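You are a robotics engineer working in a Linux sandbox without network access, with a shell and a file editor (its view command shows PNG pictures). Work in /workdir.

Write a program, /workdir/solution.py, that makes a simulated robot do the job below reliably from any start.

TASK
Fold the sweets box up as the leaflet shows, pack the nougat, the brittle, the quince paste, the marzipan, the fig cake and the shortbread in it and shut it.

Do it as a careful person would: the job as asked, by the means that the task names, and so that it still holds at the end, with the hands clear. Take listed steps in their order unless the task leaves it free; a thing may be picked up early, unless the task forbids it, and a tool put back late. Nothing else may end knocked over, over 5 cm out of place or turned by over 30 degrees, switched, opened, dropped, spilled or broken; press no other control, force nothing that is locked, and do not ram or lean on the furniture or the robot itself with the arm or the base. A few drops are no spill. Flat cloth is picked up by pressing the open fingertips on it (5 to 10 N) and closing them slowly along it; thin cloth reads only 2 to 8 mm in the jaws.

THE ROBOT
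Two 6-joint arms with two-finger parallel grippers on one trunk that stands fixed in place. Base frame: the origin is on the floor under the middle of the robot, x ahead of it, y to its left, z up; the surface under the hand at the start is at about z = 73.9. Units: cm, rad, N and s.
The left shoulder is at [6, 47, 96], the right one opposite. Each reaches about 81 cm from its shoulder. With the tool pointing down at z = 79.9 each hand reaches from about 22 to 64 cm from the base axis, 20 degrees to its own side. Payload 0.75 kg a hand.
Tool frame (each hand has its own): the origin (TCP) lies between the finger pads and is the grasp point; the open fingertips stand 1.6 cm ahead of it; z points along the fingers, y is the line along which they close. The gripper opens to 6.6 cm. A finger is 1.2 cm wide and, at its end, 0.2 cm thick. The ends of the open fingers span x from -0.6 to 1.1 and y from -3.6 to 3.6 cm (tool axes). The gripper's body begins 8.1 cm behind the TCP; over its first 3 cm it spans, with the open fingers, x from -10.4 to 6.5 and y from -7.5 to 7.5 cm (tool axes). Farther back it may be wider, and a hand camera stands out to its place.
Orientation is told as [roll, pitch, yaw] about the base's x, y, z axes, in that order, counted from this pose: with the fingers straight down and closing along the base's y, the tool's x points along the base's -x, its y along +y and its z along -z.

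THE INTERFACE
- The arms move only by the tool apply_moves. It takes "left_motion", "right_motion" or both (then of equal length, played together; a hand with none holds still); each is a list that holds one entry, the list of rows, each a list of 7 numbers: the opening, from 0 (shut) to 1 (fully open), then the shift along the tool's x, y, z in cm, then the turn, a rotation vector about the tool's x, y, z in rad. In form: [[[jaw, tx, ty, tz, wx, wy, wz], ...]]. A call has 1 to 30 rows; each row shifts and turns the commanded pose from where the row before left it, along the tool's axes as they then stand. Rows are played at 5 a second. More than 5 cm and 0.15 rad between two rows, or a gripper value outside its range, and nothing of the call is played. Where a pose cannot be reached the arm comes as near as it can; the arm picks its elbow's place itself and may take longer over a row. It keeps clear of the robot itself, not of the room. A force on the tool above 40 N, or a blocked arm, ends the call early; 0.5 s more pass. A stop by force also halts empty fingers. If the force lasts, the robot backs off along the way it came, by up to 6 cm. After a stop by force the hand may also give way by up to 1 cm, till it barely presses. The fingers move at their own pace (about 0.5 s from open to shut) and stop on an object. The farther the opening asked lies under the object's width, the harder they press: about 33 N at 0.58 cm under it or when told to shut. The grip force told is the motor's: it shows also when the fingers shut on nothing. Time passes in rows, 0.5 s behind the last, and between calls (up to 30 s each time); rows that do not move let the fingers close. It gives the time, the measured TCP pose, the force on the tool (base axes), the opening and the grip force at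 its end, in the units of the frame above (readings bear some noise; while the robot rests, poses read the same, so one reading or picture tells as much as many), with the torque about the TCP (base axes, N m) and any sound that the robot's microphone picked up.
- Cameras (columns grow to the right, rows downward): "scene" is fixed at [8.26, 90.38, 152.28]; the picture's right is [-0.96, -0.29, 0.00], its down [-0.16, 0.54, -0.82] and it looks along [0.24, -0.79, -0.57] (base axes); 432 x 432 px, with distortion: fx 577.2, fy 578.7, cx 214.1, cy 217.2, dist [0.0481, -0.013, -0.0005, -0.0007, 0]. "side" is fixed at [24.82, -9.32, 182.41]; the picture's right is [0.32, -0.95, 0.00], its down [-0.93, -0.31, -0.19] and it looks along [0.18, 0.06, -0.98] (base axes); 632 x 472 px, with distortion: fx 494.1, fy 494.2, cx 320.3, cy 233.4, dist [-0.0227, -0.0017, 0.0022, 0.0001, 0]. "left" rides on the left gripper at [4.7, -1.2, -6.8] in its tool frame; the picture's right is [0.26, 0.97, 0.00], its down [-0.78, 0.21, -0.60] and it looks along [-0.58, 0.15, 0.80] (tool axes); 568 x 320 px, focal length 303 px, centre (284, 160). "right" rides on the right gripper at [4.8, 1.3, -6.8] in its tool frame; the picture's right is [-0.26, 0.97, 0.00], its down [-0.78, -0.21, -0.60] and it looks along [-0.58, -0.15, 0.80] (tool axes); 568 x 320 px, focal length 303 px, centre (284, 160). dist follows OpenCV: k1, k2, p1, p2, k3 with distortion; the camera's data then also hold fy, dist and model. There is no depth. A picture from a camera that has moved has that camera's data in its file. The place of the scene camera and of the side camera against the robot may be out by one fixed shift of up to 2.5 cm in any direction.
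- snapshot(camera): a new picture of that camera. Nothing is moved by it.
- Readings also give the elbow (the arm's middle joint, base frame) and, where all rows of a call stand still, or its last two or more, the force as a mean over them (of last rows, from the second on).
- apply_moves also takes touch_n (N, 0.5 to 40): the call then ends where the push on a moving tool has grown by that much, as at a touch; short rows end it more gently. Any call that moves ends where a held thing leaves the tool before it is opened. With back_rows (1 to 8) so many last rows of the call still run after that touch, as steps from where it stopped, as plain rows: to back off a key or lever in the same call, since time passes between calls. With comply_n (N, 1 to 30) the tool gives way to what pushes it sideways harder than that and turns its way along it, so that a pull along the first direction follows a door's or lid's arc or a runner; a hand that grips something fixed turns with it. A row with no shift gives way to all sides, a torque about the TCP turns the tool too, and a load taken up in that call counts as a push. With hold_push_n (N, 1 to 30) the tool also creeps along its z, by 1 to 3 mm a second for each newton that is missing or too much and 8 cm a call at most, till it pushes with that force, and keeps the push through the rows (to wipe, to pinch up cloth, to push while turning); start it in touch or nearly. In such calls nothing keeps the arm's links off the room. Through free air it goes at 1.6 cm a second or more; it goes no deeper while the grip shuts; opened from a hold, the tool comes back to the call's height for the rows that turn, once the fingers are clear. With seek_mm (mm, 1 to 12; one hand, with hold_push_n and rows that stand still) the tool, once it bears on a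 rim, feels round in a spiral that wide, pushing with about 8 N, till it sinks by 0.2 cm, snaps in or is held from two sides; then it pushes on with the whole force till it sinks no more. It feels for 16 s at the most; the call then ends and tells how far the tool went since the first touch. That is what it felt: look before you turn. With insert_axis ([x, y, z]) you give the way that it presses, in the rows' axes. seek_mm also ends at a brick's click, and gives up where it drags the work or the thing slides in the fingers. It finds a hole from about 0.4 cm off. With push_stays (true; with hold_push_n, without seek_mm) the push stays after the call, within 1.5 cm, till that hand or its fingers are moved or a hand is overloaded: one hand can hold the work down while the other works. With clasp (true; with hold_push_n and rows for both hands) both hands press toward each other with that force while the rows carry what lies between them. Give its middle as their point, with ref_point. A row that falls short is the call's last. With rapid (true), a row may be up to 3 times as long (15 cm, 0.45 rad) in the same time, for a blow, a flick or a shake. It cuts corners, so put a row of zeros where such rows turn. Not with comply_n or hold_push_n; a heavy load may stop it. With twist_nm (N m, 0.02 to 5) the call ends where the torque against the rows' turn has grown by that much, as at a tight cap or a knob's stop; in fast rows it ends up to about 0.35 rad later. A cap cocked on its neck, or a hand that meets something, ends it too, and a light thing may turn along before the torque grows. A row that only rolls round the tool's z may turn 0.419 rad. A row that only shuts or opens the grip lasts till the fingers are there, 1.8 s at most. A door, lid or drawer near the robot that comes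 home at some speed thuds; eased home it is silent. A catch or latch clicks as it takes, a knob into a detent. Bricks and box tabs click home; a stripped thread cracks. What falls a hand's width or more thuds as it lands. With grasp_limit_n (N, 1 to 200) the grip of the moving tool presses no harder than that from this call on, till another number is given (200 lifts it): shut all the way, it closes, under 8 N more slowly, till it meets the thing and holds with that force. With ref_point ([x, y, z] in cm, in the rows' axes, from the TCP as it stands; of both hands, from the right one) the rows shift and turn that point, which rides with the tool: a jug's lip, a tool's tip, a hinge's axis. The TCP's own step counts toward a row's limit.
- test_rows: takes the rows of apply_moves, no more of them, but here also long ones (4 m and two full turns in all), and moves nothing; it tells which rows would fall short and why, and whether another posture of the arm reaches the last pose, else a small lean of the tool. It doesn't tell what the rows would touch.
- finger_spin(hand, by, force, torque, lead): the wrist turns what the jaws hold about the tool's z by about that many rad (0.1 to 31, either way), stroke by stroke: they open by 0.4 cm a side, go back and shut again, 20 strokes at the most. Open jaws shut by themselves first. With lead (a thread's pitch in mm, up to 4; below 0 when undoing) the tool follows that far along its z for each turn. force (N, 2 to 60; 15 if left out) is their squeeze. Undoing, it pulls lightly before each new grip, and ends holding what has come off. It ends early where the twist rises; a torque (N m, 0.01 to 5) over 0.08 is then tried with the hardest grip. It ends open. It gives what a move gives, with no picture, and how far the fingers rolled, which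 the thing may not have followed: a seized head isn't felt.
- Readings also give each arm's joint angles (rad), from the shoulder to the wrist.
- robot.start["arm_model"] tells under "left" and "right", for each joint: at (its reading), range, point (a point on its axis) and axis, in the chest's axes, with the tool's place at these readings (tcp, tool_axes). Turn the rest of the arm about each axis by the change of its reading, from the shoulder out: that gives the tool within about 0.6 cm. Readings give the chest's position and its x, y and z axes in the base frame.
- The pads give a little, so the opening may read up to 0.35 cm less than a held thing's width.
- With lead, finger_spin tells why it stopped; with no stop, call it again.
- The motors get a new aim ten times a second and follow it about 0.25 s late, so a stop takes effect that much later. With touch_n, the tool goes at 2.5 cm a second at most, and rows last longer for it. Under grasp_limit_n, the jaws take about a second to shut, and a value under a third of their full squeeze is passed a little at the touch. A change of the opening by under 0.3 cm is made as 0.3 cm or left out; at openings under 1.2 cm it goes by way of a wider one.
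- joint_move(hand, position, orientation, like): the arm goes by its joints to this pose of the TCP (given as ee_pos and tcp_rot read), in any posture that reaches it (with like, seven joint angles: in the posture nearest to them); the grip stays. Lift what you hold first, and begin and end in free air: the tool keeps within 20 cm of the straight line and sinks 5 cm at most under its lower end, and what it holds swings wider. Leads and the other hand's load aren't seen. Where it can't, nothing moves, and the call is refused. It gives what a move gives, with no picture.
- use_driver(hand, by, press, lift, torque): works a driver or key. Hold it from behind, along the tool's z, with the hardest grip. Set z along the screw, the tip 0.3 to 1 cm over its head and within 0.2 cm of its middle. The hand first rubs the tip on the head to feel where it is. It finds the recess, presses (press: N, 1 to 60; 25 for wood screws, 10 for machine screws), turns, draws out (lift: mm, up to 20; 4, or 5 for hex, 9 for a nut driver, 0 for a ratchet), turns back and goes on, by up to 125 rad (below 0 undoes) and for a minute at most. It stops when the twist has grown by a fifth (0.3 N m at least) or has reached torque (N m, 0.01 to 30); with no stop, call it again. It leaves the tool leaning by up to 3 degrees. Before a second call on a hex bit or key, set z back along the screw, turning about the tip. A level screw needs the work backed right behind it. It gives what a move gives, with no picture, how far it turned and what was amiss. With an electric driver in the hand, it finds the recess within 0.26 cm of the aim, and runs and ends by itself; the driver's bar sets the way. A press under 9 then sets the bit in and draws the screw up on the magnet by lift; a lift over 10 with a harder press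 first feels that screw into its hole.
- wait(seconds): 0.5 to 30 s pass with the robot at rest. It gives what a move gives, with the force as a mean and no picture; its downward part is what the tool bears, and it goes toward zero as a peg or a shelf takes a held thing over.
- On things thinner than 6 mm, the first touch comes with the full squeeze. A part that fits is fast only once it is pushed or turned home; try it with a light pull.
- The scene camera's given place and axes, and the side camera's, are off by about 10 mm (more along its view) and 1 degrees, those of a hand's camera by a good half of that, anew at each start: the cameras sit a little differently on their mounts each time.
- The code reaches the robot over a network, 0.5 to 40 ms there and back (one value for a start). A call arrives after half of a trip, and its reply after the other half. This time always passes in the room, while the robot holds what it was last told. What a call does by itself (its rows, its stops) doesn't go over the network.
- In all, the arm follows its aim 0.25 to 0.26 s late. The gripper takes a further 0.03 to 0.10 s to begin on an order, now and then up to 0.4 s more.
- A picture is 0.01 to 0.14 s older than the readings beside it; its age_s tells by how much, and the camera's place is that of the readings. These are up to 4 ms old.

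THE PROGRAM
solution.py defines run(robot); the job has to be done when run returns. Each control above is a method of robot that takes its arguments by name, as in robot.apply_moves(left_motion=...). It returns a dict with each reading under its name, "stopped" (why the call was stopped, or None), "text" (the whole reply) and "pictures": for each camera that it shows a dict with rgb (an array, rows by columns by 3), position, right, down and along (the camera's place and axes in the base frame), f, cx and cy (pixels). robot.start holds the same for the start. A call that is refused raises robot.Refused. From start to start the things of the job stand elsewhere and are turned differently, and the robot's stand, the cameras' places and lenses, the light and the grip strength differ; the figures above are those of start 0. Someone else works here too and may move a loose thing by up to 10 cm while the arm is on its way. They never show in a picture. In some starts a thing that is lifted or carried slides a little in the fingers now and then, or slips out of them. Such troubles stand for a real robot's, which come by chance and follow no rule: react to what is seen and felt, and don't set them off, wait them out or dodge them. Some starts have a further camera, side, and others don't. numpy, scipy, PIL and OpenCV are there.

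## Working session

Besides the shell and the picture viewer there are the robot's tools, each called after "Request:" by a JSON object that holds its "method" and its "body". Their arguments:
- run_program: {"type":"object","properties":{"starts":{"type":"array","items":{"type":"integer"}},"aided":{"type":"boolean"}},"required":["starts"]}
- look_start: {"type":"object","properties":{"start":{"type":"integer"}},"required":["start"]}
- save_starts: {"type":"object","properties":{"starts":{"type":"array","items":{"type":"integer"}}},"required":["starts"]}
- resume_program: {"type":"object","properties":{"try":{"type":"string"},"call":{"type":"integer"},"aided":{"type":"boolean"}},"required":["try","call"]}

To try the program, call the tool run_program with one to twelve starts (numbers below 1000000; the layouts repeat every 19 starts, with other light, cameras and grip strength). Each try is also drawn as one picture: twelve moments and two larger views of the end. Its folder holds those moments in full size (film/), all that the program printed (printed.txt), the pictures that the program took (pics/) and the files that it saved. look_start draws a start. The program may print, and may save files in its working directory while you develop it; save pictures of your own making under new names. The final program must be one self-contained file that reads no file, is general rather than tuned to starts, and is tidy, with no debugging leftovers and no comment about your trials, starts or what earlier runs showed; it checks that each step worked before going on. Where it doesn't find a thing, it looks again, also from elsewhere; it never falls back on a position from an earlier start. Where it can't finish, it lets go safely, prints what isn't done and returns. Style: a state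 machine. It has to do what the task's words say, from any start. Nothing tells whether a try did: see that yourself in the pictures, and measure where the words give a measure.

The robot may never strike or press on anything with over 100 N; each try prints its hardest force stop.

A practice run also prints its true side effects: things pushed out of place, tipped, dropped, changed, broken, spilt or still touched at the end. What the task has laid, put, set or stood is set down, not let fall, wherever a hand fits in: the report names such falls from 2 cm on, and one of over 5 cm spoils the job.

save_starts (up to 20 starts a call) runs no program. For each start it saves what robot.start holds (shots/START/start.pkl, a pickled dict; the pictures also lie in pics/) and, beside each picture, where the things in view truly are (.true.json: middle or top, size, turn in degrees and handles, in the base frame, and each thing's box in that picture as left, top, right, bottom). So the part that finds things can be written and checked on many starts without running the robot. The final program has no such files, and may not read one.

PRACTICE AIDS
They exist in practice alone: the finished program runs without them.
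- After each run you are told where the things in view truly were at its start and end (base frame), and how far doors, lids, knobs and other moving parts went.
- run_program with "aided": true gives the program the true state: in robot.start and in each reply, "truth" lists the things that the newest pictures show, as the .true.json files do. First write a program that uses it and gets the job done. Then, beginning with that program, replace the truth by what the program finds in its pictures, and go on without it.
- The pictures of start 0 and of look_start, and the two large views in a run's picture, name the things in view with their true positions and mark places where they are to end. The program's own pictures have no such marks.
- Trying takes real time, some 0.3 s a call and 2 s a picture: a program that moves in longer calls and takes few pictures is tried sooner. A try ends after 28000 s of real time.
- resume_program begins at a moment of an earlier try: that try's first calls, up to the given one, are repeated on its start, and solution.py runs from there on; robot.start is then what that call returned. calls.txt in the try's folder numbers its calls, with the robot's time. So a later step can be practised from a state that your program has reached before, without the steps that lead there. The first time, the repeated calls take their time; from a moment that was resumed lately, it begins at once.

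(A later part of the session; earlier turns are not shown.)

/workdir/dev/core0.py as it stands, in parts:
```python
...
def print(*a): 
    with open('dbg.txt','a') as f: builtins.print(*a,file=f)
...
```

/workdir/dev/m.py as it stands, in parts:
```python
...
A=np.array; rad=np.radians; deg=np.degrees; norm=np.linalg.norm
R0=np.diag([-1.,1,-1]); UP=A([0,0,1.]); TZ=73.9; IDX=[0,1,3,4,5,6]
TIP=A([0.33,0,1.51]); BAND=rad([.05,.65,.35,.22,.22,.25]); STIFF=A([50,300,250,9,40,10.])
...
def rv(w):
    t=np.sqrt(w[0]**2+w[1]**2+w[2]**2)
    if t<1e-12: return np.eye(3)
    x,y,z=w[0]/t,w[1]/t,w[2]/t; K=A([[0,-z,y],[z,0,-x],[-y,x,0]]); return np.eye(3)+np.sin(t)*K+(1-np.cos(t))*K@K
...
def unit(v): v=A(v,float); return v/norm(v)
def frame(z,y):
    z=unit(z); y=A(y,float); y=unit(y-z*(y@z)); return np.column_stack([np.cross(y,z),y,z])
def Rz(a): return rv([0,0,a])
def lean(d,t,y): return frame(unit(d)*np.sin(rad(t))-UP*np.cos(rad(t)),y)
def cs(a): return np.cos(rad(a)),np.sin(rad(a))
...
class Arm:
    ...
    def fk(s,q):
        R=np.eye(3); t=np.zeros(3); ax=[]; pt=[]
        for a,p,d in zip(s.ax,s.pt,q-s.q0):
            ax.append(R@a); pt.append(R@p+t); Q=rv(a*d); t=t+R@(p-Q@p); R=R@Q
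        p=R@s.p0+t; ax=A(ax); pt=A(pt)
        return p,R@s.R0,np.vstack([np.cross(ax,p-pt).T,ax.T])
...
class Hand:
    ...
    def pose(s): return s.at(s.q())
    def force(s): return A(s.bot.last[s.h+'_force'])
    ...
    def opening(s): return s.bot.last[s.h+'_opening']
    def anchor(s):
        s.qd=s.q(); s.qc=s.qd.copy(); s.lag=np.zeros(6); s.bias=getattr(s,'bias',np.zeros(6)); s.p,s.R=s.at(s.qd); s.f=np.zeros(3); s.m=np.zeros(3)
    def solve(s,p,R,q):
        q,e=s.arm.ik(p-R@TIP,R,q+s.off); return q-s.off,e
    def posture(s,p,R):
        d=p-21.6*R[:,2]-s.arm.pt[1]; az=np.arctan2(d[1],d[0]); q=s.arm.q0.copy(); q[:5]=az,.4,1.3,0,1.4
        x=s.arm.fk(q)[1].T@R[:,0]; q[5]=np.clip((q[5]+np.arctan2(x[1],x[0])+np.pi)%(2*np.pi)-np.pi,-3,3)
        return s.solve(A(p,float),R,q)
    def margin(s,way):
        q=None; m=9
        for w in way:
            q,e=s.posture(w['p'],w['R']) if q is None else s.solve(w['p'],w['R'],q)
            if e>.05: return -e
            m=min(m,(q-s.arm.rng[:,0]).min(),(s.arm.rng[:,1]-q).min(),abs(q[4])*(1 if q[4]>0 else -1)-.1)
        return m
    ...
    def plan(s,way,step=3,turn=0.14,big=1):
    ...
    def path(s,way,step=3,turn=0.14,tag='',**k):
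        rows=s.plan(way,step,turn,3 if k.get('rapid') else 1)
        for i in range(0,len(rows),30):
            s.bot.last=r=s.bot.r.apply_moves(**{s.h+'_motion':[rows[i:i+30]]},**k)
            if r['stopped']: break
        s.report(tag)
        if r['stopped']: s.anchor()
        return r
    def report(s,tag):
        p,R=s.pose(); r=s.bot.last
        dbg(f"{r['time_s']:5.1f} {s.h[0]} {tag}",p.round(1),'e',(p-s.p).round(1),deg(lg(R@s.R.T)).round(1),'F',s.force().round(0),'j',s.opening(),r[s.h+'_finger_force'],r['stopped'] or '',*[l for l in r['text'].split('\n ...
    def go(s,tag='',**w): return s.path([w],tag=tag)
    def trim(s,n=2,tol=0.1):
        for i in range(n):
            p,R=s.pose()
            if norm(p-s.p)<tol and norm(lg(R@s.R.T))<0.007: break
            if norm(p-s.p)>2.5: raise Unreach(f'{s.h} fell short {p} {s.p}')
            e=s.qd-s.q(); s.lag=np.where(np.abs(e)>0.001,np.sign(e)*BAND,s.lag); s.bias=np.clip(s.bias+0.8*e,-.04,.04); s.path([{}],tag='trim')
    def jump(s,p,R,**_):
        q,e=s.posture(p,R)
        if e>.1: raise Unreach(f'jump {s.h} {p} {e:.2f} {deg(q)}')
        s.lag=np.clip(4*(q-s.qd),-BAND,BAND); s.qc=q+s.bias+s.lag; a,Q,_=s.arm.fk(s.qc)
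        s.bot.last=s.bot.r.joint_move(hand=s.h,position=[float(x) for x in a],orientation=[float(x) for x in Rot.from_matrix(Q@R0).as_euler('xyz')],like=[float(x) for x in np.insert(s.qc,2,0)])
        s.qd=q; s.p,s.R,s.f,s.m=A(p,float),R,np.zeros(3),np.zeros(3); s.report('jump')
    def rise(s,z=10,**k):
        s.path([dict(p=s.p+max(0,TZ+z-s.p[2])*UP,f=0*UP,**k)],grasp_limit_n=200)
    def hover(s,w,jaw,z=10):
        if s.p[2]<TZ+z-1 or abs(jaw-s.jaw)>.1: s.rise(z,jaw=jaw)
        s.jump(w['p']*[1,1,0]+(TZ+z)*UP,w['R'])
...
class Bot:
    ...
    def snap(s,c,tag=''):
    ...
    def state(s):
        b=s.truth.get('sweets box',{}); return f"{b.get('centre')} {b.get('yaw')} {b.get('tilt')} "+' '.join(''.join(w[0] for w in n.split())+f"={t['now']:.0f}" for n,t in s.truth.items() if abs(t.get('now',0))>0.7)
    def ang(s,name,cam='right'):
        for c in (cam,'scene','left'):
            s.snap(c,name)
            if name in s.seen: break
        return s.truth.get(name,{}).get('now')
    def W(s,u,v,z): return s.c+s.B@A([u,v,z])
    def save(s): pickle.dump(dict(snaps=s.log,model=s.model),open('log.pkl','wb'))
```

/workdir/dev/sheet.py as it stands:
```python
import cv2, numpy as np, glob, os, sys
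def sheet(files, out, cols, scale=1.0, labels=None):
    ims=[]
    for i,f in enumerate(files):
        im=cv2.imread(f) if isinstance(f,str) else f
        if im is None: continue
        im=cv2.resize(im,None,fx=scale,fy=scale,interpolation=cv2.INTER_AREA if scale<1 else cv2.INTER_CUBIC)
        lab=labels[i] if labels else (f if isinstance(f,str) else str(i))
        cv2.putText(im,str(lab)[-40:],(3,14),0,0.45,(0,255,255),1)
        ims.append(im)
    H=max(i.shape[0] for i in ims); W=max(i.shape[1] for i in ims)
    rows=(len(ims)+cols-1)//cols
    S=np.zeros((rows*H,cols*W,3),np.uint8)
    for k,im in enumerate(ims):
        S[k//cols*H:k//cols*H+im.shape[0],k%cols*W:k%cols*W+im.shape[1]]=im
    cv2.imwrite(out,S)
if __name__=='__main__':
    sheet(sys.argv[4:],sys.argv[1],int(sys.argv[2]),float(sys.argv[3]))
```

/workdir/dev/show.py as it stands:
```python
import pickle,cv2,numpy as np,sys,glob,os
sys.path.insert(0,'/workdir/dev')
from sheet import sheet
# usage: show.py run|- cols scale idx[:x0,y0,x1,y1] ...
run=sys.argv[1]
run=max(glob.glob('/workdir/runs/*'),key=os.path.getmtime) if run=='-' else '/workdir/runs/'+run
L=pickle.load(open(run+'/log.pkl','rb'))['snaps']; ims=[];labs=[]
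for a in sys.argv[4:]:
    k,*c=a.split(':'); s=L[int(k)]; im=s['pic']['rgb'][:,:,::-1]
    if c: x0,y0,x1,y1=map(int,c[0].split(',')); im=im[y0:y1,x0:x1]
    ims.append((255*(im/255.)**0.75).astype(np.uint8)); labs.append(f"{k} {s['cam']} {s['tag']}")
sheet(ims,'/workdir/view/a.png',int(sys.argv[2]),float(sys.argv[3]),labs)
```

```bash
cd /workdir; python3 - <<'E'
import re
s=open('dev/m.py').read()
old=s[s.index("    def posture(s,p,R):"):s.index("    def margin(s,way):")]
new='''    def posture(s,p,R):
        a=s.arm; d=p-21.6*R[:,2]-a.pt[1]; q=a.q0.copy(); q[:]=np.arctan2(d[1],d[0]),.4,1.3,0,0,0
        for i in range(20):
            t,Q,J=a.fk(q); J=(J[:3]+np.cross(J[3:].T,-20*Q[:,2]).T)[:,:3]; e=p-R@TIP-20*R[:,2]-(t-20*Q[:,2])
            dq=np.linalg.solve(J.T@J+4*np.eye(3),J.T@e); q[:3]=np.clip(q[:3]+np.clip(dq,-.4,.4),a.rng[:3,0],a.rng[:3,1])
        _,Q,J=a.fk(q); X,Y=J[3:,3],J[3:,4]; F=np.column_stack([X,Y,np.cross(X,Y)])
        q[3:]=Rot.from_matrix(F.T@R@Q.T@F).as_euler('XYX')*[1,1,np.sign(X@J[3:,5])]
        return s.solve(A(p,float),R,q-s.off)
'''
s=s.replace(old,new)
s=s.replace('''    def W(s,u,v,z)''','''    def both(s,wl,wr,tag='',**k):
        L,R=[],[]
        for a,b in zip(wl,wr):
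            L+=s.L.plan([a]); R+=s.R.plan([b])
            for rows,h in ((L,s.L),(R,s.R)): rows+=[[h.jaw/6.6]+[0.]*6]*(max(len(L),len(R))-len(rows))
        for i in range(0,len(L),30):
            s.last=r=s.r.apply_moves(left_motion=[L[i:i+30]],right_motion=[R[i:i+30]],**k)
            if r['stopped']: break
        for h in (s.L,s.R):
            h.report(tag)
            if r['stopped']: h.anchor()
        return r
    def W(s,u,v,z)''')
open('dev/m.py','w').write(s)
E
cat > dev/stub.py <<'E'
import sys; sys.path.insert(0,'/workdir/dev')
from m import *
import m as _m
_m.dbg=lambda *a:None
class _R: pass
def stub(n=14,c=(40,-20),yaw=0):
    r=_R(); r.start=pickle.load(open(f'/workdir/shots/{n}/start.pkl','rb')); b=Bot(r,n); b.c=A([*c,TZ]); b.B=Rz(rad(yaw)); return b
def show(h,way,tag=''):
    q=None
    for w in way:
        q,e=h.posture(w['p'],w['R']) if q is None else h.solve(w['p'],w['R'],q)
        body=A([w['p']+w['R']@[x,y,z] for x,y in ((-10.4,-2.5),(-10.4,2.5),(6.5,-2.5),(6.5,2.5),(0,7.5),(0,-7.5)) for z in (-9.7,-12.7)])
        print(tag,w['p'].round(1),deg(q).round(0),round(e,2),'minx',body[body[:,0].argmin()].round(1),'minz',round(body[:,2].min()-TZ,1))
E
python3 - <<'E'
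import sys; sys.path.insert(0,'/workdir/dev')
from stub import *
def bl(b,yaw,sg,lam=50):
    P=Rz(rad(yaw))@-b.B[:,1]; n=P*cs(lam)[0]+UP*cs(lam)[1]; R=lean(P,lam,n*sg)
    return lambda t:dict(p=t+3.47*n,R=R)
for sd,c,yaws in((1,(33,-21.5),(20,35)),(-1,(44,-22),(0,-15))):
  b=stub(14,c)
  for yaw in yaws:
    for sg in(1,-1):
        at=bl(b,yaw,sg); show(b.L,[at(b.W(sd*12.8,17,8)),at(b.W(sd*13.8,8.7,0)),at(b.W(sd*11.8,8.7,3.5))],f'{sd} {yaw} {sg}')
E
```

```text
1 20 1 [46.6 -6.6 84.6] [  46.   44.   75.   57.   21. -158.] 0.0 minx [32.9  0.5 90.8] minz 11.1
1 20 1 [ 47.6 -14.9  76.6] [  51.   69.   39.   36.   26. -132.] 1.01 minx [33.9 -7.8 82.8] minz 3.1
1 20 1 [ 45.6 -14.9  80.1] [  53.   62.   49.   35.   24. -131.] 0.0 minx [31.9 -7.8 86.3] minz 6.6
1 20 -1 [46.6 -6.6 84.6] [46. 45. 74. 57. 22. 22.] 0.0 minx [36.6  1.8 90.8] minz 11.1
1 20 -1 [ 47.6 -14.9  76.6] [50. 69. 38. 36. 27. 47.] 2.01 minx [37.6 -6.5 82.8] minz 3.1
1 20 -1 [ 45.6 -14.9  80.1] [52. 62. 48. 36. 24. 48.] 0.0 minx [35.6 -6.5 86.3] minz 6.6
1 35 1 [47.1 -6.3 84.6] [  50.   43.   78.   17.   10. -107.] 0.0 minx [32.1 -3.  90.8] minz 11.1
1 35 1 [ 48.1 -14.6  76.6] [ 55.  68.  43.   1.  19. -88.] 0.0 minx [ 33.1 -11.3  82.8] minz 3.1
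1 35 1 [ 46.1 -14.6  80.1] [ 56.  61.  51.  -3.  18. -83.] 0.0 minx [ 31.1 -11.3  86.3] minz 6.6
1 35 -1 [47.1 -6.3 84.6] [50. 43. 78. 21. 10. 69.] 0.0 minx [35.3 -0.8 90.8] minz 11.1
1 35 -1 [ 48.1 -14.6  76.6] [54. 68. 43.  3. 19. 90.] 0.0 minx [36.3 -9.1 82.8] minz 3.1
1 35 -1 [ 46.1 -14.6  80.1] [56. 61. 51. -1. 18. 95.] 0.0 minx [34.3 -9.1 86.3] minz 6.6
-1 0 1 [31.2 -7.2 84.6] [ 55.  34.  95.  81.  26. 170.] 0.0 minx [20.8  1.8 88.9] minz 11.1
-1 0 1 [ 30.2 -15.5  76.6] [ 61.  54.  73.  78.  22. 174.] 1.4 minx [19.8 -6.5 80.9] minz 3.1
-1 0 1 [ 32.2 -15.5  80.1] [ 59.  51.  71.  67.  25. 174.] 5.12 minx [21.8 -6.5 84.4] minz 6.6
-1 0 -1 [31.2 -7.2 84.6] [ 54.  34.  94.  80.  26. -10.] 0.0 minx [24.7 -1.4 92.7] minz 11.1
-1 0 -1 [ 30.2 -15.5  76.6] [60. 55. 72. 76. 22. -1.] 0.0 minx [23.7 -9.7 84.7] minz 3.1
-1 0 -1 [ 32.2 -15.5  80.1] [59. 52. 69. 65. 26.  9.] 0.0 minx [25.7 -9.7 88.2] minz 6.6
-1 -15 1 [30.6 -7.2 84.6] [ 52.  38.  88.  72.  41. 168.] 0.0 minx [22.1  1.2 92.7] minz 11.1
-1 -15 1 [ 29.6 -15.5  76.6] [ 58.  58.  65.  69.  37. 174.] 0.64 minx [21.1 -7.1 84.7] minz 3.1
-1 -15 1 [ 31.6 -15.5  80.1] [ 56.  56.  61.  63.  41. 174.] 2.92 minx [23.1 -7.1 88.2] minz 6.6
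-1 -15 -1 [30.6 -7.2 84.6] [ 51.  38.  87.  71.  41. -11.] 0.0 minx [25.9  0.2 92.7] minz 11.1
-1 -15 -1 [ 29.6 -15.5  76.6] [57. 59. 63. 68. 38. -3.] 0.0 minx [24.9 -8.1 84.7] minz 3.1
-1 -15 -1 [ 31.6 -15.5  80.1] [56. 57. 59. 62. 42.  3.] 0.0 minx [26.9 -8.1 88.2] minz 6.6
```

```bash
cd /workdir; cat > dev/job.py <<'E'
from m import *
def loc(b,p): return (b.B.T@(p-b.c)).round(1)
def yawof(B): return deg(np.arctan2(B[1,0],B[0,0]))
def park(h):
    h.rise(14); s=1 if h.h=='left' else -1; h.jump(A([33,s*(22 if s>0 else 48),TZ+18]),R0)
class Blade:
    def __init__(s,h,P,lam=50):
        s.h=h; s.P=unit(P); s.n=s.P*cs(lam)[0]+UP*cs(lam)[1]
        s.R=min((lean(s.P,lam,s.n*sg) for sg in (1,-1)),key=lambda R:R[0,0])
    def at(s,t,f=0*UP,**k):
        r=-3.47*s.n; return dict(p=A(t,float)-r,R=s.R,f=f,m=np.cross(r,f)/100,**k)
    def tip(s): p,R=s.h.pose(); return p-3.47*R[:,1]*np.sign(R[:,1]@s.n)
def drag(b,goal,at=(0,-5),P=12):
    h=b.R; at=A([*at,.3]); B=b.B; R=lean(B[:,0],0,B[:,1]); p=b.c+B@at; d=A([*(A(goal)-b.c[:2]),0])
    h.hover(dict(p=p,R=R),6.6); h.go(p=p+.7*UP); h.trim(1); h.path([dict(p=p,n=2),dict(f=-P*UP,n=2),dict(f=-P*UP+.33*P*unit(d)),dict(p=p+d),dict(n=2)],step=1.5)
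    h.path([dict(f=-P*UP),dict(f=0*UP,n=2),dict(p=h.p+10*UP)]); b.snap('right'); print('drag',b.state())
def place(b,goal,yaw,P=12):
    L,R=b.L,b.R; K=Blade(L,Rz(rad(25))@[0,-1,0],40); y0=yawof(b.B); G=A([*goal,TZ]); pl,pr=A([0,12.6,.3]),A([0,-22,.3])
    pos=lambda t,q:b.c+t*(G-b.c)+Rz(rad(y0+t*(yaw-y0)))@q
    RR=lean([1,0,0],0,[0,1,0]); L.hover(K.at(pos(0,pl)),6.6); R.hover(dict(p=pos(0,pr),R=RR),0)
    b.both([K.at(pos(0,pl)+UP)],[dict(p=pos(0,pr)+UP)]); L.trim(1); R.trim(1)
    n=int(max(norm(pos(1,q)-pos(0,q)) for q in (pl,pr))/1.5)+2
    def way(q,mk):
        fr=.3*P*unit(pos(1,q)-pos(0,q))
        return [mk(pos(0,q),0*UP,n=2),mk(pos(0,q),-P*UP,n=2)]+[mk(pos(t,q),fr-P*UP) for t in np.arange(n+1)/n]+[mk(pos(1,q),fr-P*UP,n=2),mk(pos(1,q),-P*UP),mk(pos(1,q),0*UP,n=2),mk(pos(1,q)+9*UP,0*UP)]
    b.both(way(pl,K.at),way(pr,lambda p,f,**k:dict(p=p,f=f,**k))); b.snap('scene'); b.snap('right'); print('place',b.state())
def pin(b,u,v,P=20,tilt=12):
    h=b.R; R=lean(b.B[:,1],tilt,b.B[:,0]); R=min((R,R@Rz(np.pi)),key=lambda R:abs(h.posture(b.W(u,v,.3),R)[0][5])); p=b.W(u,v,.3+.5*cs(tilt)[1])
    h.hover(dict(p=p,R=R),6.6); h.go(p=p+.7*UP); h.trim(1); h.path([dict(p=p,n=2),dict(f=-P*UP,n=3)])
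def edge_lift(b,K,U,v0,w,nm,N=5,top=35,down=5):
    h=K.h; V=b.B[:,1]; out=[]; e=v0+w
    h.hover(K.at(b.W(U,e+.7,0)),6.6,z=8); h.path([K.at(b.W(U,e+.7,1.5))]); h.trim()
    h.path([K.at(b.W(U,e+.7,0),n=2),K.at(b.W(U,e+.7,0),-down*UP,n=2)]); out.append(loc(b,K.tip()))
    h.path([K.at(b.W(U,e,0),-down*UP-2*V,n=2),K.at(b.W(U,e,0),-(down+.6*N)*UP-(2+N)*V,n=3)]); t=loc(b,K.tip()); out.append(t)
    if t[1]>e-.5:
        h.path([K.at(b.W(U,e,0),-N*V,n=2)]+[K.at(b.W(U,v0+w*cs(a)[0],w*cs(a)[1]),-N*(V*cs(a)[0]+UP*cs(a)[1])+.7*UP) for a in np.arange(5,top+1,5)]); out.append((loc(b,K.tip()),b.ang(nm,'left')))
    h.path([K.at(b.W(U,e+1.7,3),n=3)]); a=b.ang(nm,'left'); print(nm,*out,'->',a); return a
def lift_side(b,K,sd,top=70):
    h=b.L; V=b.B[:,1]; nm=('right','left')[sd>0]+' side'; U=sd*14.0; out=[]
    h.path([K.at(b.W(U,16.8,1))]); h.trim(1); h.path([K.at(b.W(U,16.8,0),n=2),K.at(b.W(U,16.8,0),-3*UP,n=2)]); out.append(loc(b,K.tip()))
    h.path([K.at(b.W(U,v,0),-d*UP-f*V) for v,f,d in ((14,2,3),(11,2,3),(10,3,4),(9,4,2))],step=1); out.append((loc(b,K.tip()),b.ang(nm,'left')))
    for rng in ((10,40),(50,top)):
        h.path([K.at(b.W(sd*(10.15+3.9*cs(a)[0]+.5*cs(a)[1]),8.8,3.9*cs(a)[1]-.6*cs(a)[0]),-2*V+min(7,.2*a)*(UP*cs(a)[0]-sd*b.B[:,0]*cs(a)[1])) for a in np.arange(rng[0],rng[1]+1,10)]); out.append((loc(b,K.tip()),b.ang(nm,'left')))
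    h.path([K.at(b.W(sd*15.5,9,1.5),n=4),K.at(b.W(sd*15.5,18,5)),K.at(b.W(sd*14,20,10))]); a=b.ang(nm,'left'); print(nm,*out,'->',a,b.state()); return a
class Fold:
    def __init__(s,b,name,H,D,w,h=None,tau=0):
        s.b=b; s.h=h or b.R; s.name=name; s.H=b.W(*H,.15); s.D=b.B@A([*D,0]); s.w=w; s.tau=tau
        s.sg=1; s.sg=1 if abs(s.h.posture(**s.at(90,2))[0][5])<np.pi/2 else -1
    def at(s,a,r,side=0,**k):
        w=-s.D*cs(a)[0]+UP*cs(a)[1]; n=s.D*cs(a)[1]+UP*cs(a)[0]
        return dict(p=s.H+r*w+side*n,R=frame(-w,n*s.sg)@rv([0,rad(s.tau)*s.sg,0]),**k)
def roll(b,F,a0,top=148,hold=10,r=1.2):
    h=F.h; out=[]; side=min(0,3.3-.7-F.w*cs(a0)[0]); ff=lambda:round(b.last[h.h+'_finger_force'])
    h.hover(F.at(90,r,side),6.6); h.path([F.at(90,6,side)]); h.trim(); h.path([F.at(90,r,side)]); h.trim(1); out.append(b.ang(F.name))
    h.path([F.at(90,r,0,jaw=0,n=5),dict(n=3)],grasp_limit_n=200); out.append((h.opening(),ff(),b.ang(F.name)))
    ax=np.cross(UP,F.D)
    for rng in ((96,120),(126,top)):
        rr=h.path([F.at(a,r,f=-2*UP,m=ax*.45) for a in np.linspace(*rng,5)]); out.append((h.opening(),ff(),b.ang(F.name),round(h.force()[2]),rr['stopped']))
    b.last=b.r.wait(seconds=hold); out.append(b.ang(F.name))
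    h.path([F.at(a,r,f=0*UP) for a in np.linspace(top-7,90,8)])
    for i in range(2):
        if not h.path([F.at(90,r,jaw=4,n=3),F.at(90,10,jaw=4)])['stopped']: break
    a=b.ang(F.name); print('roll',F.name,*out,'->',a,b.state()); return a
def side(b,sd):
    nm=('right','left')[sd>0]; pin(b,sd*3,1); b.snap('right'); K=Blade(b.L,Rz(rad(30 if sd>0 else 0))@[0,-1,0])
    for N in (5,7,5):
        if edge_lift(b,K,sd*12.5,9.85,5.92,nm+' front ear',N)>5: break
    a=lift_side(b,K,sd); park(b.L); b.R.rise(12); b.snap('right')
    if a>15: roll(b,Fold(b,nm+' side',(sd*10.15,-4),(-sd,0),4.9,tau=0),a)
E
cat > solution.py <<'E'
import sys; sys.path.insert(0,'/workdir/dev')
from job import *
def run(robot):
    b=Bot(robot,17 if abs(robot.start['right_ee_pos'][0]-pickle.load(open('/workdir/shots/17/start.pkl','rb'))['right_ee_pos'][0])<.2 else 14); b.snap('scene'); b.snap('right')
    try:
        place(b,(33,-22),8); side(b,1)
        place(b,(44,-22),0); side(b,-1)
    finally: b.snap('scene'); b.save()
E
python3 - <<'E'
import sys; sys.path.insert(0,'/workdir/dev')
from stub import *
from job import *
for sd,c,y in((1,(33,-22),8),(-1,(44,-22),0)):
  b=stub(14,c,y)
  for tau in (0,15,-15):
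    F=Fold(b,'',(sd*10.15,-4),(-sd,0),4.9,tau=tau); show(b.R,[F.at(a,1.2) for a in (90,110,130,148)],f'{sd} {tau}')
  K=Blade(b.L,Rz(rad(30 if sd>0 else 0))@[0,-1,0]); show(b.L,[K.at(b.W(sd*14,8.8,0))])
E
```

```text
1 0 [ 43.6 -24.5  75.3] [ 30.  35.  97.   1.  49. -66.] 0.0 minx [ 36.2 -25.6  85. ] minz 11.1
1 0 [ 43.2 -24.6  75.2] [ 35.  28. 115. -27.  22. -37.] 0.0 minx [ 31.9 -26.2  84.5] minz 7.8
1 0 [ 42.8 -24.7  75. ] [  41.   30.  128. -119.   26.   60.] 0.0 minx [ 29.1 -26.6  79.9] minz 3.7
1 0 [ 42.6 -24.7  74.7] [  47.   39.  133. -136.   54.   84.] 0.0 minx [ 28.  -26.7  75.1] minz -0.4
1 15 [ 43.6 -24.5  75.3] [ 37.  40.  90. -14.  60. -51.] 0.0 minx [ 35.7 -22.3  87.5] minz 8.0
1 15 [ 43.2 -24.6  75.2] [ 42.  33. 107. -39.  40. -20.] 0.0 minx [ 31.6 -22.9  84.1] minz 6.7
1 15 [ 42.8 -24.7  75. ] [ 48.  34. 119. -83.  39.  32.] 0.0 minx [ 28.9 -23.3  79.5] minz 3.4
1 15 [ 42.6 -24.7  74.7] [  54.   41.  124. -106.   56.   65.] 0.0 minx [ 27.9 -23.4  74.8] minz -0.6
1 -15 [ 43.6 -24.5  75.3] [ 23.  34. 102.  23.  43. -90.] 0.0 minx [ 36.5 -28.1  84.6] minz 9.0
1 -15 [ 43.2 -24.6  75.2] [  27.   27.  120.   42.   13. -112.] 0.0 minx [ 32.5 -29.4  84.1] minz 7.5
1 -15 [ 42.8 -24.7  75. ] [ 31.  29. 133.   4. -23. -74.] 0.0 minx [ 29.8 -29.8  79.5] minz 3.4
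1 -15 [ 42.6 -24.7  74.7] [ 36.  39. 138.  12. -55. -81.] 0.0 minx [ 27.8 -19.9  80.5] minz -0.6
 [ 46.8 -13.3  76.6] [53. 63. 54. 22. 14. 67.] 0.0 minx [35.5 -6.7 82.8] minz 3.1
-1 0 [ 33.8 -26.   75.3] [ 37.  24. 120.   1.  38. -52.] 0.0 minx [ 26.4 -26.   85. ] minz 11.1
-1 0 [ 34.3 -26.   75.2] [ 30.  34. 104.  13.  61. -66.] 0.0 minx [ 30.5 -26.   86.9] minz 7.8
-1 0 [ 34.6 -26.   75. ] [ 26.  47.  86.  18.  85. -71.] 0.0 minx [ 35.1 -26.   87.2] minz 3.7
-1 0 [ 34.9 -26.   74.7] [ 24.  61.  70.  22. 106. -71.] 0.0 minx [ 39.1 -26.   86.2] minz -0.4
-1 15 [ 33.8 -26.   75.3] [ 29.  22. 127.  31.  29. -86.] 0.0 minx [ 26.4 -28.5  84.6] minz 9.0
-1 15 [ 34.3 -26.   75.2] [ 23.  31. 111.  29.  55. -83.] 0.0 minx [ 30.4 -28.5  86.5] minz 7.5
-1 15 [ 34.6 -26.   75. ] [ 20.  44.  94.  29.  78. -79.] 0.0 minx [ 34.9 -28.5  87. ] minz 3.4
-1 15 [ 34.9 -26.   74.7] [ 18.  57.  78.  32.  98. -74.] 0.0 minx [ 38.8 -28.5  86. ] minz -0.6
-1 -15 [ 33.8 -26.   75.3] [ 43.  30. 111. -13.  52. -35.] 0.0 minx [ 26.4 -23.5  84.6] minz 8.0
-1 -15 [ 34.3 -26.   75.2] [ 36.  39.  96.   1.  71. -55.] 0.0 minx [ 30.4 -23.5  86.5] minz 6.7
-1 -15 [ 34.6 -26.   75. ] [ 32.  51.  79.   8.  93. -65.] 0.0 minx [ 34.9 -23.5  87. ] minz 3.4
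-1 -15 [ 34.9 -26.   74.7] [ 29.  65.  62.  13. 113. -70.] 0.0 minx [ 38.8 -23.5  86. ] minz -0.6
 [ 30.  -15.4  76.6] [61. 54. 73. 77. 22. -2.] 0.0 minx [23.5 -9.6 84.7] minz 3.1
```

```bash
cd /workdir; python3 - <<'E'
import sys; sys.path.insert(0,'/workdir/dev')
from stub import *
from job import *
for sd,c,y in((1,(44,-22),0),):
  b=stub(14,c,y)
  for tau in (0,15):
    F=Fold(b,'',(sd*10.15,-2),(-sd,0),4.9,tau=tau); show(b.R,[F.at(a,1.8) for a in (90,100,110,130,146)],f'{sd} {tau}')
E
python3 - <<'E'
s=open('/workdir/dev/job.py').read()
s=s.replace("def roll(b,F,a0,top=148,hold=10,r=1.2):","def roll(b,F,a0,top=147,hold=10,r=1.5):")
s=s.replace("""    if a>15: roll(b,Fold(b,nm+' side',(sd*10.15,-4),(-sd,0),4.9,tau=0),a)""","""    return a
def side_roll(b,sd,a):
    if a>15: roll(b,Fold(b,('right','left')[sd>0]+' side',(sd*10.15,-3),(-sd,0),4.9,tau=15 if sd>0 else 0),a)""")
open('/workdir/dev/job.py','w').write(s)
s=open('/workdir/solution.py').read()
s=s.replace("side(b,1)\n","a=side(b,1)\n").replace("0); side(b,-1)","0); park(b.L); side_roll(b,1,a); side_roll(b,-1,side(b,-1))")
open('/workdir/solution.py','w').write(s)
E
```

```text
1 0 [ 54.2 -24.   75.9] [ 25.  50.  66.   1.  65. -64.] 0.0 minx [ 46.6 -24.   85.6] minz 11.7
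1 0 [ 53.8 -24.   75.8] [ 27.  44.  79.  -5.  49. -58.] 0.0 minx [ 44.2 -24.   87. ] minz 10.2
1 0 [ 53.5 -24.   75.7] [ 29.  40.  90. -17.  35. -46.] 0.0 minx [ 42.1 -24.   85.1] minz 8.4
1 0 [ 53.  -24.   75.4] [ 34.  38. 106. -85.  24.  25.] 0.0 minx [ 39.1 -24.   80.3] minz 4.1
1 0 [ 52.7 -24.   75.1] [  38.   42.  112. -123.   41.   66.] 0.0 minx [ 37.9 -24.   75.9] minz 0.4
1 15 [ 54.2 -24.   75.9] [ 30.  57.  54. -12.  78. -55.] 0.0 minx [ 46.6 -21.5  85.2] minz 8.6
1 15 [ 53.8 -24.   75.8] [ 32.  50.  69. -19.  64. -45.] 0.0 minx [ 44.3 -20.7  86.6] minz 8.1
1 15 [ 53.5 -24.   75.7] [ 35.  46.  80. -30.  53. -32.] 0.0 minx [ 42.3 -20.7  84.7] minz 7.3
1 15 [ 53.  -24.   75.4] [ 40.  43.  95. -66.  43.  10.] 0.0 minx [ 39.4 -20.7  80. ] minz 3.9
1 15 [ 52.7 -24.   75.1] [ 44.  47. 102. -93.  50.  43.] 0.0 minx [ 38.3 -20.7  75.7] minz 0.2
```

Request:
{"method": "run_program", "body": {"starts": [17], "aided": true}}

```text
start 17: the program ran to its end; ended at 131 s after 126 calls; force stops 2, the hardest at 40 N; side effects: none; picture: runs/037_start17/film.png
truly, at the start (base frame, cm): sweets box middle [41.2, -15.1, 74.0], turned -179.0 degrees; nougat middle [28.4, 10.8, 74.8], turned 5.0 degrees; sweets box inside top [41.2, -15.3, 74.2], turned -179.0 degrees; brittle middle [29.3, 21.3, 74.8], turned -24.0 degrees; quince paste middle [39.0, 9.9, 74.8], turned -4.0 degrees; marzipan middle [40.4, 23.0, 74.8], turned -30.0 degrees; fig cake middle [56.7, 9.2, 74.8], turned 20.0 degrees; shortbread middle [48.5, 11.5, 74.8], turned 36.0 degrees; sweets box inner wall middle [40.9, 3.0, 74.0], turned to 0.0 degrees (shut 90.0, open 0.0); sweets box right side middle [28.6, -15.4, 74.0], turned to 0.0 degrees (shut 90.0, open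 0.0); sweets box wall top middle [40.9, 0.3, 74.0], turned to -0.0 degrees (shut 90.0, open 0.0); sweets box right front ear middle [28.4, -2.6, 74.0], turned to -0.0 degrees (shut 90.0, open 0.0); sweets box front wall middle [41.0, -2.5, 74.0], turned to -0.0 degrees (shut 90.0, open 0.0); sweets box right back ear middle [28.8, -27.9, 74.0], turned to 0.0 degrees (shut 90.0, open 0.0); sweets box back wall middle [41.4, -27.8, 74.0], turned to -0.0 degrees (shut 90.0, open 0.0); sweets box left side middle [53.8, -14.9, 74.0], turned to 0.0 degrees (shut 90.0, open 0.0)
truly, at the end (base frame, cm): sweets box middle [42.8, -22.7, 74.0], turned -178.0 degrees; nougat middle [28.4, 10.8, 74.8], turned 5.0 degrees; sweets box inside top [42.8, -22.9, 74.2], turned -178.0 degrees; brittle middle [29.3, 21.3, 74.8], turned -24.0 degrees; quince paste middle [39.0, 9.9, 74.8], turned -4.0 degrees; marzipan middle [40.4, 23.0, 74.8], turned -30.0 degrees; fig cake middle [56.7, 9.2, 74.8], turned 20.0 degrees; shortbread middle [48.5, 11.5, 74.8], turned 36.0 degrees; sweets box right side middle [30.2, -23.2, 74.1], turned to 0.0 degrees (shut 90.0, open 0.0); sweets box front wall middle [42.4, -10.1, 74.1], turned to 0.0 degrees (shut 90.0, open 0.0); sweets box wall top middle [42.3, -7.3, 74.1], turned to 0.2 degrees (shut 90.0, open 0.0); sweets box back wall middle [43.3, -35.4, 74.1], turned to 0.0 degrees (shut 90.0, open 0.0); sweets box right front ear middle [29.8, -10.5, 74.1], turned to 0.1 degrees (shut 90.0, open 0.0); sweets box left side middle [55.4, -22.3, 74.1], turned to 0.0 degrees (shut 90.0, open 0.0); sweets box inner wall middle [42.2, -4.6, 74.1], turned to -0.0 degrees (shut 90.0, open 0.0); sweets box right back ear middle [30.7, -35.8,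 74.1], turned to 0.0 degrees (shut 90.0, open 0.0)
truly, parts that move: sweets box inner wall turns from 90 (shut) to 0 (open) degrees: 0 at the start, 0 to 0 on the way, -0 at the end; sweets box right side turns from 90 (shut) to 0 (open) degrees: 0 at the start, 0 to 0 on the way, 0 at the end; sweets box wall top turns from 90 (shut) to 0 (open) degrees: -0 at the start, -0 to 0.2 on the way, 0.2 at the end; sweets box right front ear turns from 90 (shut) to 0 (open) degrees: -0 at the start, -0 to 0.3 on the way, 0.1 at the end; sweets box front wall turns from 90 (shut) to 0 (open) degrees: -0 at the start, -0 to -0 on the way, 0 at the end; sweets box right back ear turns from 90 (shut) to 0 (open) degrees: 0 at the start, 0 to 0 on the way, 0 at the end; sweets box back wall turns from 90 (shut) to 0 (open) degrees: -0 at the start, -0 to -0 on the way, 0 at the end; sweets box left side turns from 90 (shut) to 0 (open) degrees: 0 at the start, 0 to 0 on the way, 0 at the end
place [34.6, -21.4, 74.1] -174.0 0 
left front ear [12.6 16.4  0.4] [12.5 15.5  0.3] (array([10.6, 14. ,  2.8]), -0.0) -> -0.0
left front ear [12.7 16.2  0.4] [12.5 15.5  0.2] (array([ 9.6, 13.3,  2.3]), 0.1) -> 0.1
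left front ear [12.8 16.2  0.4] [12.7 15.8  0.2] (array([10.5, 13.8,  2.5]), -0.0) -> -0.0
left side [14.2 16.6  0.2] (array([14.6, 15.9,  0.2]), 0.0) (array([11. ,  6.9,  2.9]), 0.0) (array([10.1,  7.5,  2.6]), 0.0) -> 0.0 [34.4, -21.5, 74.1] -175.0 0 
place [42.9, -22.6, 74.1] -178.0 0 
right front ear [-12.6  16.6   0.1] [-12.4  15.7   0.2] (array([-13.6,  14.4,   3. ]), 0.3) -> 0.3
right front ear [-12.3  16.4   0.2] [-12.2  15.7   0.2] (array([-13.8,  14.4,   2.8]), 0.2) -> 0.2
right front ear [-12.7  16.4   0.2] [-12.5  15.7   0.2] (array([-13.5,  14.4,   2.9]), 0.1) -> 0.1
right side [-13.9  16.7   0.2] (array([-13.7,  16.1,   0.2]), 0.0) (array([-9.4,  9.1,  4.2]), 0.0) (array([-7.3,  9.7,  5.1]), 0.0) -> 0.0 [42.8, -22.7, 74.0] -178.0 0
```

```bash
cd /workdir; cut -c1-170 runs/037_start17/dbg.txt | sed -n 18,36p;  cut -c1-230 runs/037_start17/dbg.txt | grep -n -i 'force\|stop' | head; grep -n snap runs/037_start17/dbg.txt | cut -c1-60 | head -30
```

```text
 19.1 r  [ 37.4 -20.2  74.3] e [-0.1 -0.1 -0. ] [-0.8 -0.5 -0. ] F [ 2.  4. 29.] j 6.54 0.0 
     snap 4 right  [34.6, -21.4, 74.0] -174.0 0 
 21.1 l jump [46.1 -5.2 80.8] e [-0.3  0.4 -1.1] [0.9 1.1 0.5] F [-4.  4.  3.] j 6.59 0.0 
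 22.0 l  [46.4 -5.2 77.2] e [ 0.   0.4 -0.8] [1.3 0.6 0.8] F [-1.  3.  3.] j 6.59 0.1 
 22.8 l trim [46.4 -5.6 77.6] e [-0.   0.1 -0.4] [ 0.1 -0.1 -0. ] F [ 2. -3. -5.] j 6.59 0.1 
 23.5 l trim [46.4 -5.5 77.6] e [-0.   0.1 -0.4] [0.2 0.4 0.3] F [ 2. -2. -5.] j 6.59 0.0 
 24.8 l  [46.5 -5.7 76.9] e [ 0.  -0.1  0.4] [-0.2 -0.4 -0.2] F [-4.  6. 10.] j 6.56 0.0 
 26.4 l  [46.5 -6.5 76.9] e [-0.  -0.2  0.3] [-0.8  0.  -0. ] F [ 1.  7. 11.] j 6.54 0.1 
 28.8 l  [44.9 -8.4 79.3] e [-1.8 -1.  -0.7] [ 0.4  1.4 -1.1] F [-1. -1. -2.] j 6.59 0.1 
     snap 5 left left front ear [34.6, -21.4, 74.0] -175.0 0 
 30.2 l  [46.4 -4.9 79.2] e [-0.3 -0.  -0.4] [-0.   0.8 -0.1] F [ 4. -4. -6.] j 6.59 0.1 
     snap 6 left left front ear [34.6, -21.4, 74.0] -175.0 0 
 31.0 l  [46.5 -4.8 81.5] e [-0.1  0.1 -0.4] [0.1 0.4 0.3] F [ 3. -3. -5.] j 6.59 0.1 
 31.9 l jump [46.7 -5.8 82.1] e [-0.1  0.   0.2] [-0.3  0.  -0.1] F [-3.  3.  2.] j 6.59 0.1 
 32.9 l  [46.6 -5.8 78.3] e [-0.1  0.1  0.2] [ 0.3  0.3 -0.1] F [-2.  2.  4.] j 6.59 0.0 
 33.7 l trim [46.8 -5.8 78.1] e [0.  0.  0.1] [-0. -0.  0.] F [-2.  1.  4.] j 6.59 0.0 
 35.0 l  [47.  -6.1 77. ] e [ 0.2 -0.2  0.4] [-0.7 -0.7 -0. ] F [-5.  8. 13.] j 6.54 0.0 
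 36.6 l  [46.8 -6.8 76.8] e [ 0.  -0.2  0.2] [-0.6 -0.  -0.2] F [-0. 11. 14.] j 6.53 0.0 
 38.9 l  [44.1 -9.3 78.8] e [-2.8 -1.7 -1.1] [-0.4  2.1 -2.1] F [ 1. -2. -3.] j 6.59 0.1 
52: 53.4 l  [48.8 -6.4 76.8] e [0.  7.  0.2] [-0.7  0.3  0.8] F [ 2. -1.  0.] j 6.54 0.0 stopped in row 3 (left hand): the force on the tool passed its limit at 40 N (the readings are from after the stop); the commanded pose is now t
118:120.8 l  [28.6 -9.3 76.8] e [0.1 7.1 0.2] [-0.1  0.6  0.7] F [ 1. -2.  1.] j 6.58 0.1 stopped in row 3 (left hand): the force on the tool passed its limit at 40 N (the readings are from after the stop); the commanded pose is now t
1:     snap 0 scene  [41.2, -15.1, 74.0] -179.0 0 
2:     snap 1 right  [41.2, -15.1, 74.0] -179.0 0 
12:     snap 2 scene  [34.6, -21.4, 74.1] -174.0 0 
13:     snap 3 right  [34.6, -21.4, 74.1] -174.0 0 
19:     snap 4 right  [34.6, -21.4, 74.0] -174.0 0 
27:     snap 5 left left front ear [34.6, -21.4, 74.0] -175.
29:     snap 6 left left front ear [34.6, -21.4, 74.0] -175.
37:     snap 7 left left front ear [34.5, -21.6, 74.0] -175.
39:     snap 8 left left front ear [34.5, -21.6, 74.0] -175.
46:     snap 9 left left front ear [34.5, -21.6, 74.0] -175.
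48:     snap 10 left left front ear [34.5, -21.6, 74.0] -175
53:     snap 11 left left side [34.5, -21.6, 74.0] -175.0 0 
55:     snap 12 left left side [34.5, -21.6, 74.0] -175.0 0 
57:     snap 13 left left side [34.4, -21.5, 74.0] -175.0 0 
59:     snap 14 left left side [34.4, -21.5, 74.1] -175.0 0 
63:     snap 15 right  [34.4, -21.5, 74.1] -175.0 0 
73:     snap 16 scene  [42.9, -22.6, 74.1] -178.0 0 
74:     snap 17 right  [42.9, -22.6, 74.1] -178.0 0 
82:     snap 18 right  [42.9, -22.6, 74.0] -178.0 0 
90:     snap 19 left right front ear [42.9, -22.7, 74.0] -17
92:     snap 20 left right front ear [42.9, -22.7, 74.0] -17
101:     snap 21 left right front ear [42.8, -22.7, 74.0] -1
103:     snap 22 left right front ear [42.8, -22.7, 74.0] -1
112:     snap 23 left right front ear [42.8, -22.7, 74.0] -1
114:     snap 24 left right front ear [42.8, -22.7, 74.0] -1
119:     snap 25 left right side [42.8, -22.7, 74.0] -178.0 
121:     snap 26 left right side [42.8, -22.7, 74.0] -178.0 
123:     snap 27 left right side [42.8, -22.7, 74.0] -178.0 
125:     snap 28 left right side [42.8, -22.7, 74.0] -178.0 
129:     snap 29 right  [42.8, -22.7, 74.0] -178.0 0 
```

```bash
cd /workdir; python3 dev/show.py - 2 1.5 11 26 5 19
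```

```text
(no output)
```

View /workdir/view/a.png

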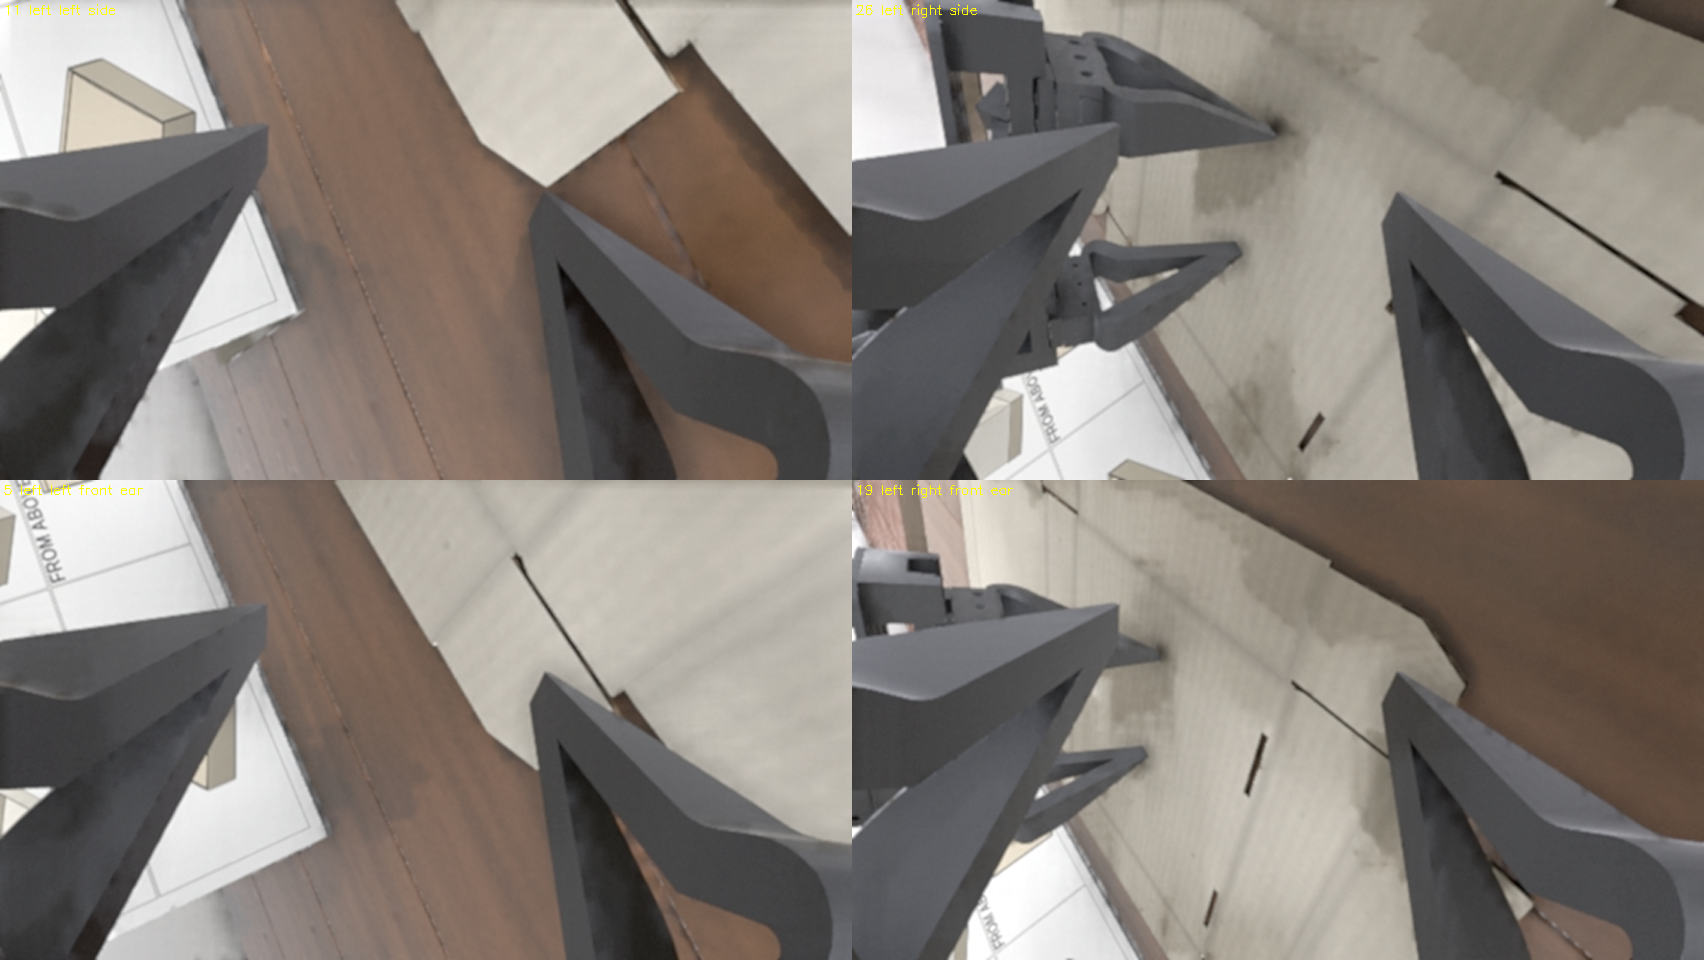

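```bash
cd /workdir; sed -n 1,30p runs/037_start17/calls.txt | cut -c1-90; cat > solution.py <<'E'
import sys; sys.path.insert(0,'/workdir/dev')
from job import *
def trial(b,K,U,nm,N,down,mode):
    h=K.h; V=b.B[:,1]; out=[]; e=15.77; z=K.R[:,2]
    h.path([K.at(b.W(U,e+.9,1.2))]); h.trim()
    h.path([K.at(b.W(U,e+.9,0),n=2),K.at(b.W(U,e+.9,0),-down*UP,n=2)]); t0=K.tip(); out.append(loc(b,t0)); z0=t0[2]-TZ
    h.path([K.at(b.W(U,e,0),-down*UP-2*V,n=2),K.at(b.W(U,e,0),-(down+.8*N)*UP-N*V,n=3)]); t=loc(b,K.tip()); out.append((t,h.force().round())); b.snap('left','push')
    h.path([K.at(b.W(U,e,0),-N*V,n=3)]); out.append((loc(b,K.tip()),h.force().round(),b.ang(nm,'left')))
    h.path([K.at(b.W(U,9.85+5.92*cs(a)[0],5.92*cs(a)[1]),-N*(V*cs(a)[0]+UP*cs(a)[1])) for a in (3,6,9)]); out.append((loc(b,K.tip()),h.force().round(),b.ang(nm,'left')))
    h.path([K.at(b.W(U,e+1.5,1.2),n=3)]); print(N,down,*out,'->',b.ang(nm,'left'),b.c[:2])
def run(robot):
    b=Bot(robot,17); b.snap('scene'); b.snap('right')
    try:
        pin(b,3,1); b.snap('right'); K=Blade(b.L,Rz(rad(30))@[0,-1,0]); b.L.hover(K.at(b.W(12.5,16.5,0)),6.6,z=8)
        for N,d in((6,3),(10,3),(14,3),(14,0),(10,0),(18,0)): trial(b,K,12.5,'left front ear',N,d,0)
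    finally: b.snap('scene'); b.save()
E
```

```text
1 0.1 s snapshot
2 0.1 s snapshot
3 2.1 s joint_move
4 3.2 s apply_moves
5 4.8 s joint_move
6 6.0 s apply_moves
7 6.7 s apply_moves
8 7.5 s apply_moves
9 12.6 s apply_moves
10 12.7 s snapshot
11 12.7 s snapshot
12 14.0 s apply_moves
13 15.7 s joint_move
14 16.8 s apply_moves
15 17.6 s apply_moves
16 19.1 s apply_moves
17 19.1 s snapshot
18 21.1 s joint_move
19 22.0 s apply_moves
20 22.8 s apply_moves
21 23.5 s apply_moves
22 24.8 s apply_moves
23 26.4 s apply_moves
24 28.8 s apply_moves
25 28.9 s snapshot
26 30.2 s apply_moves
27 30.2 s snapshot
28 31.0 s apply_moves
29 31.9 s joint_move
30 32.9 s apply_moves
```

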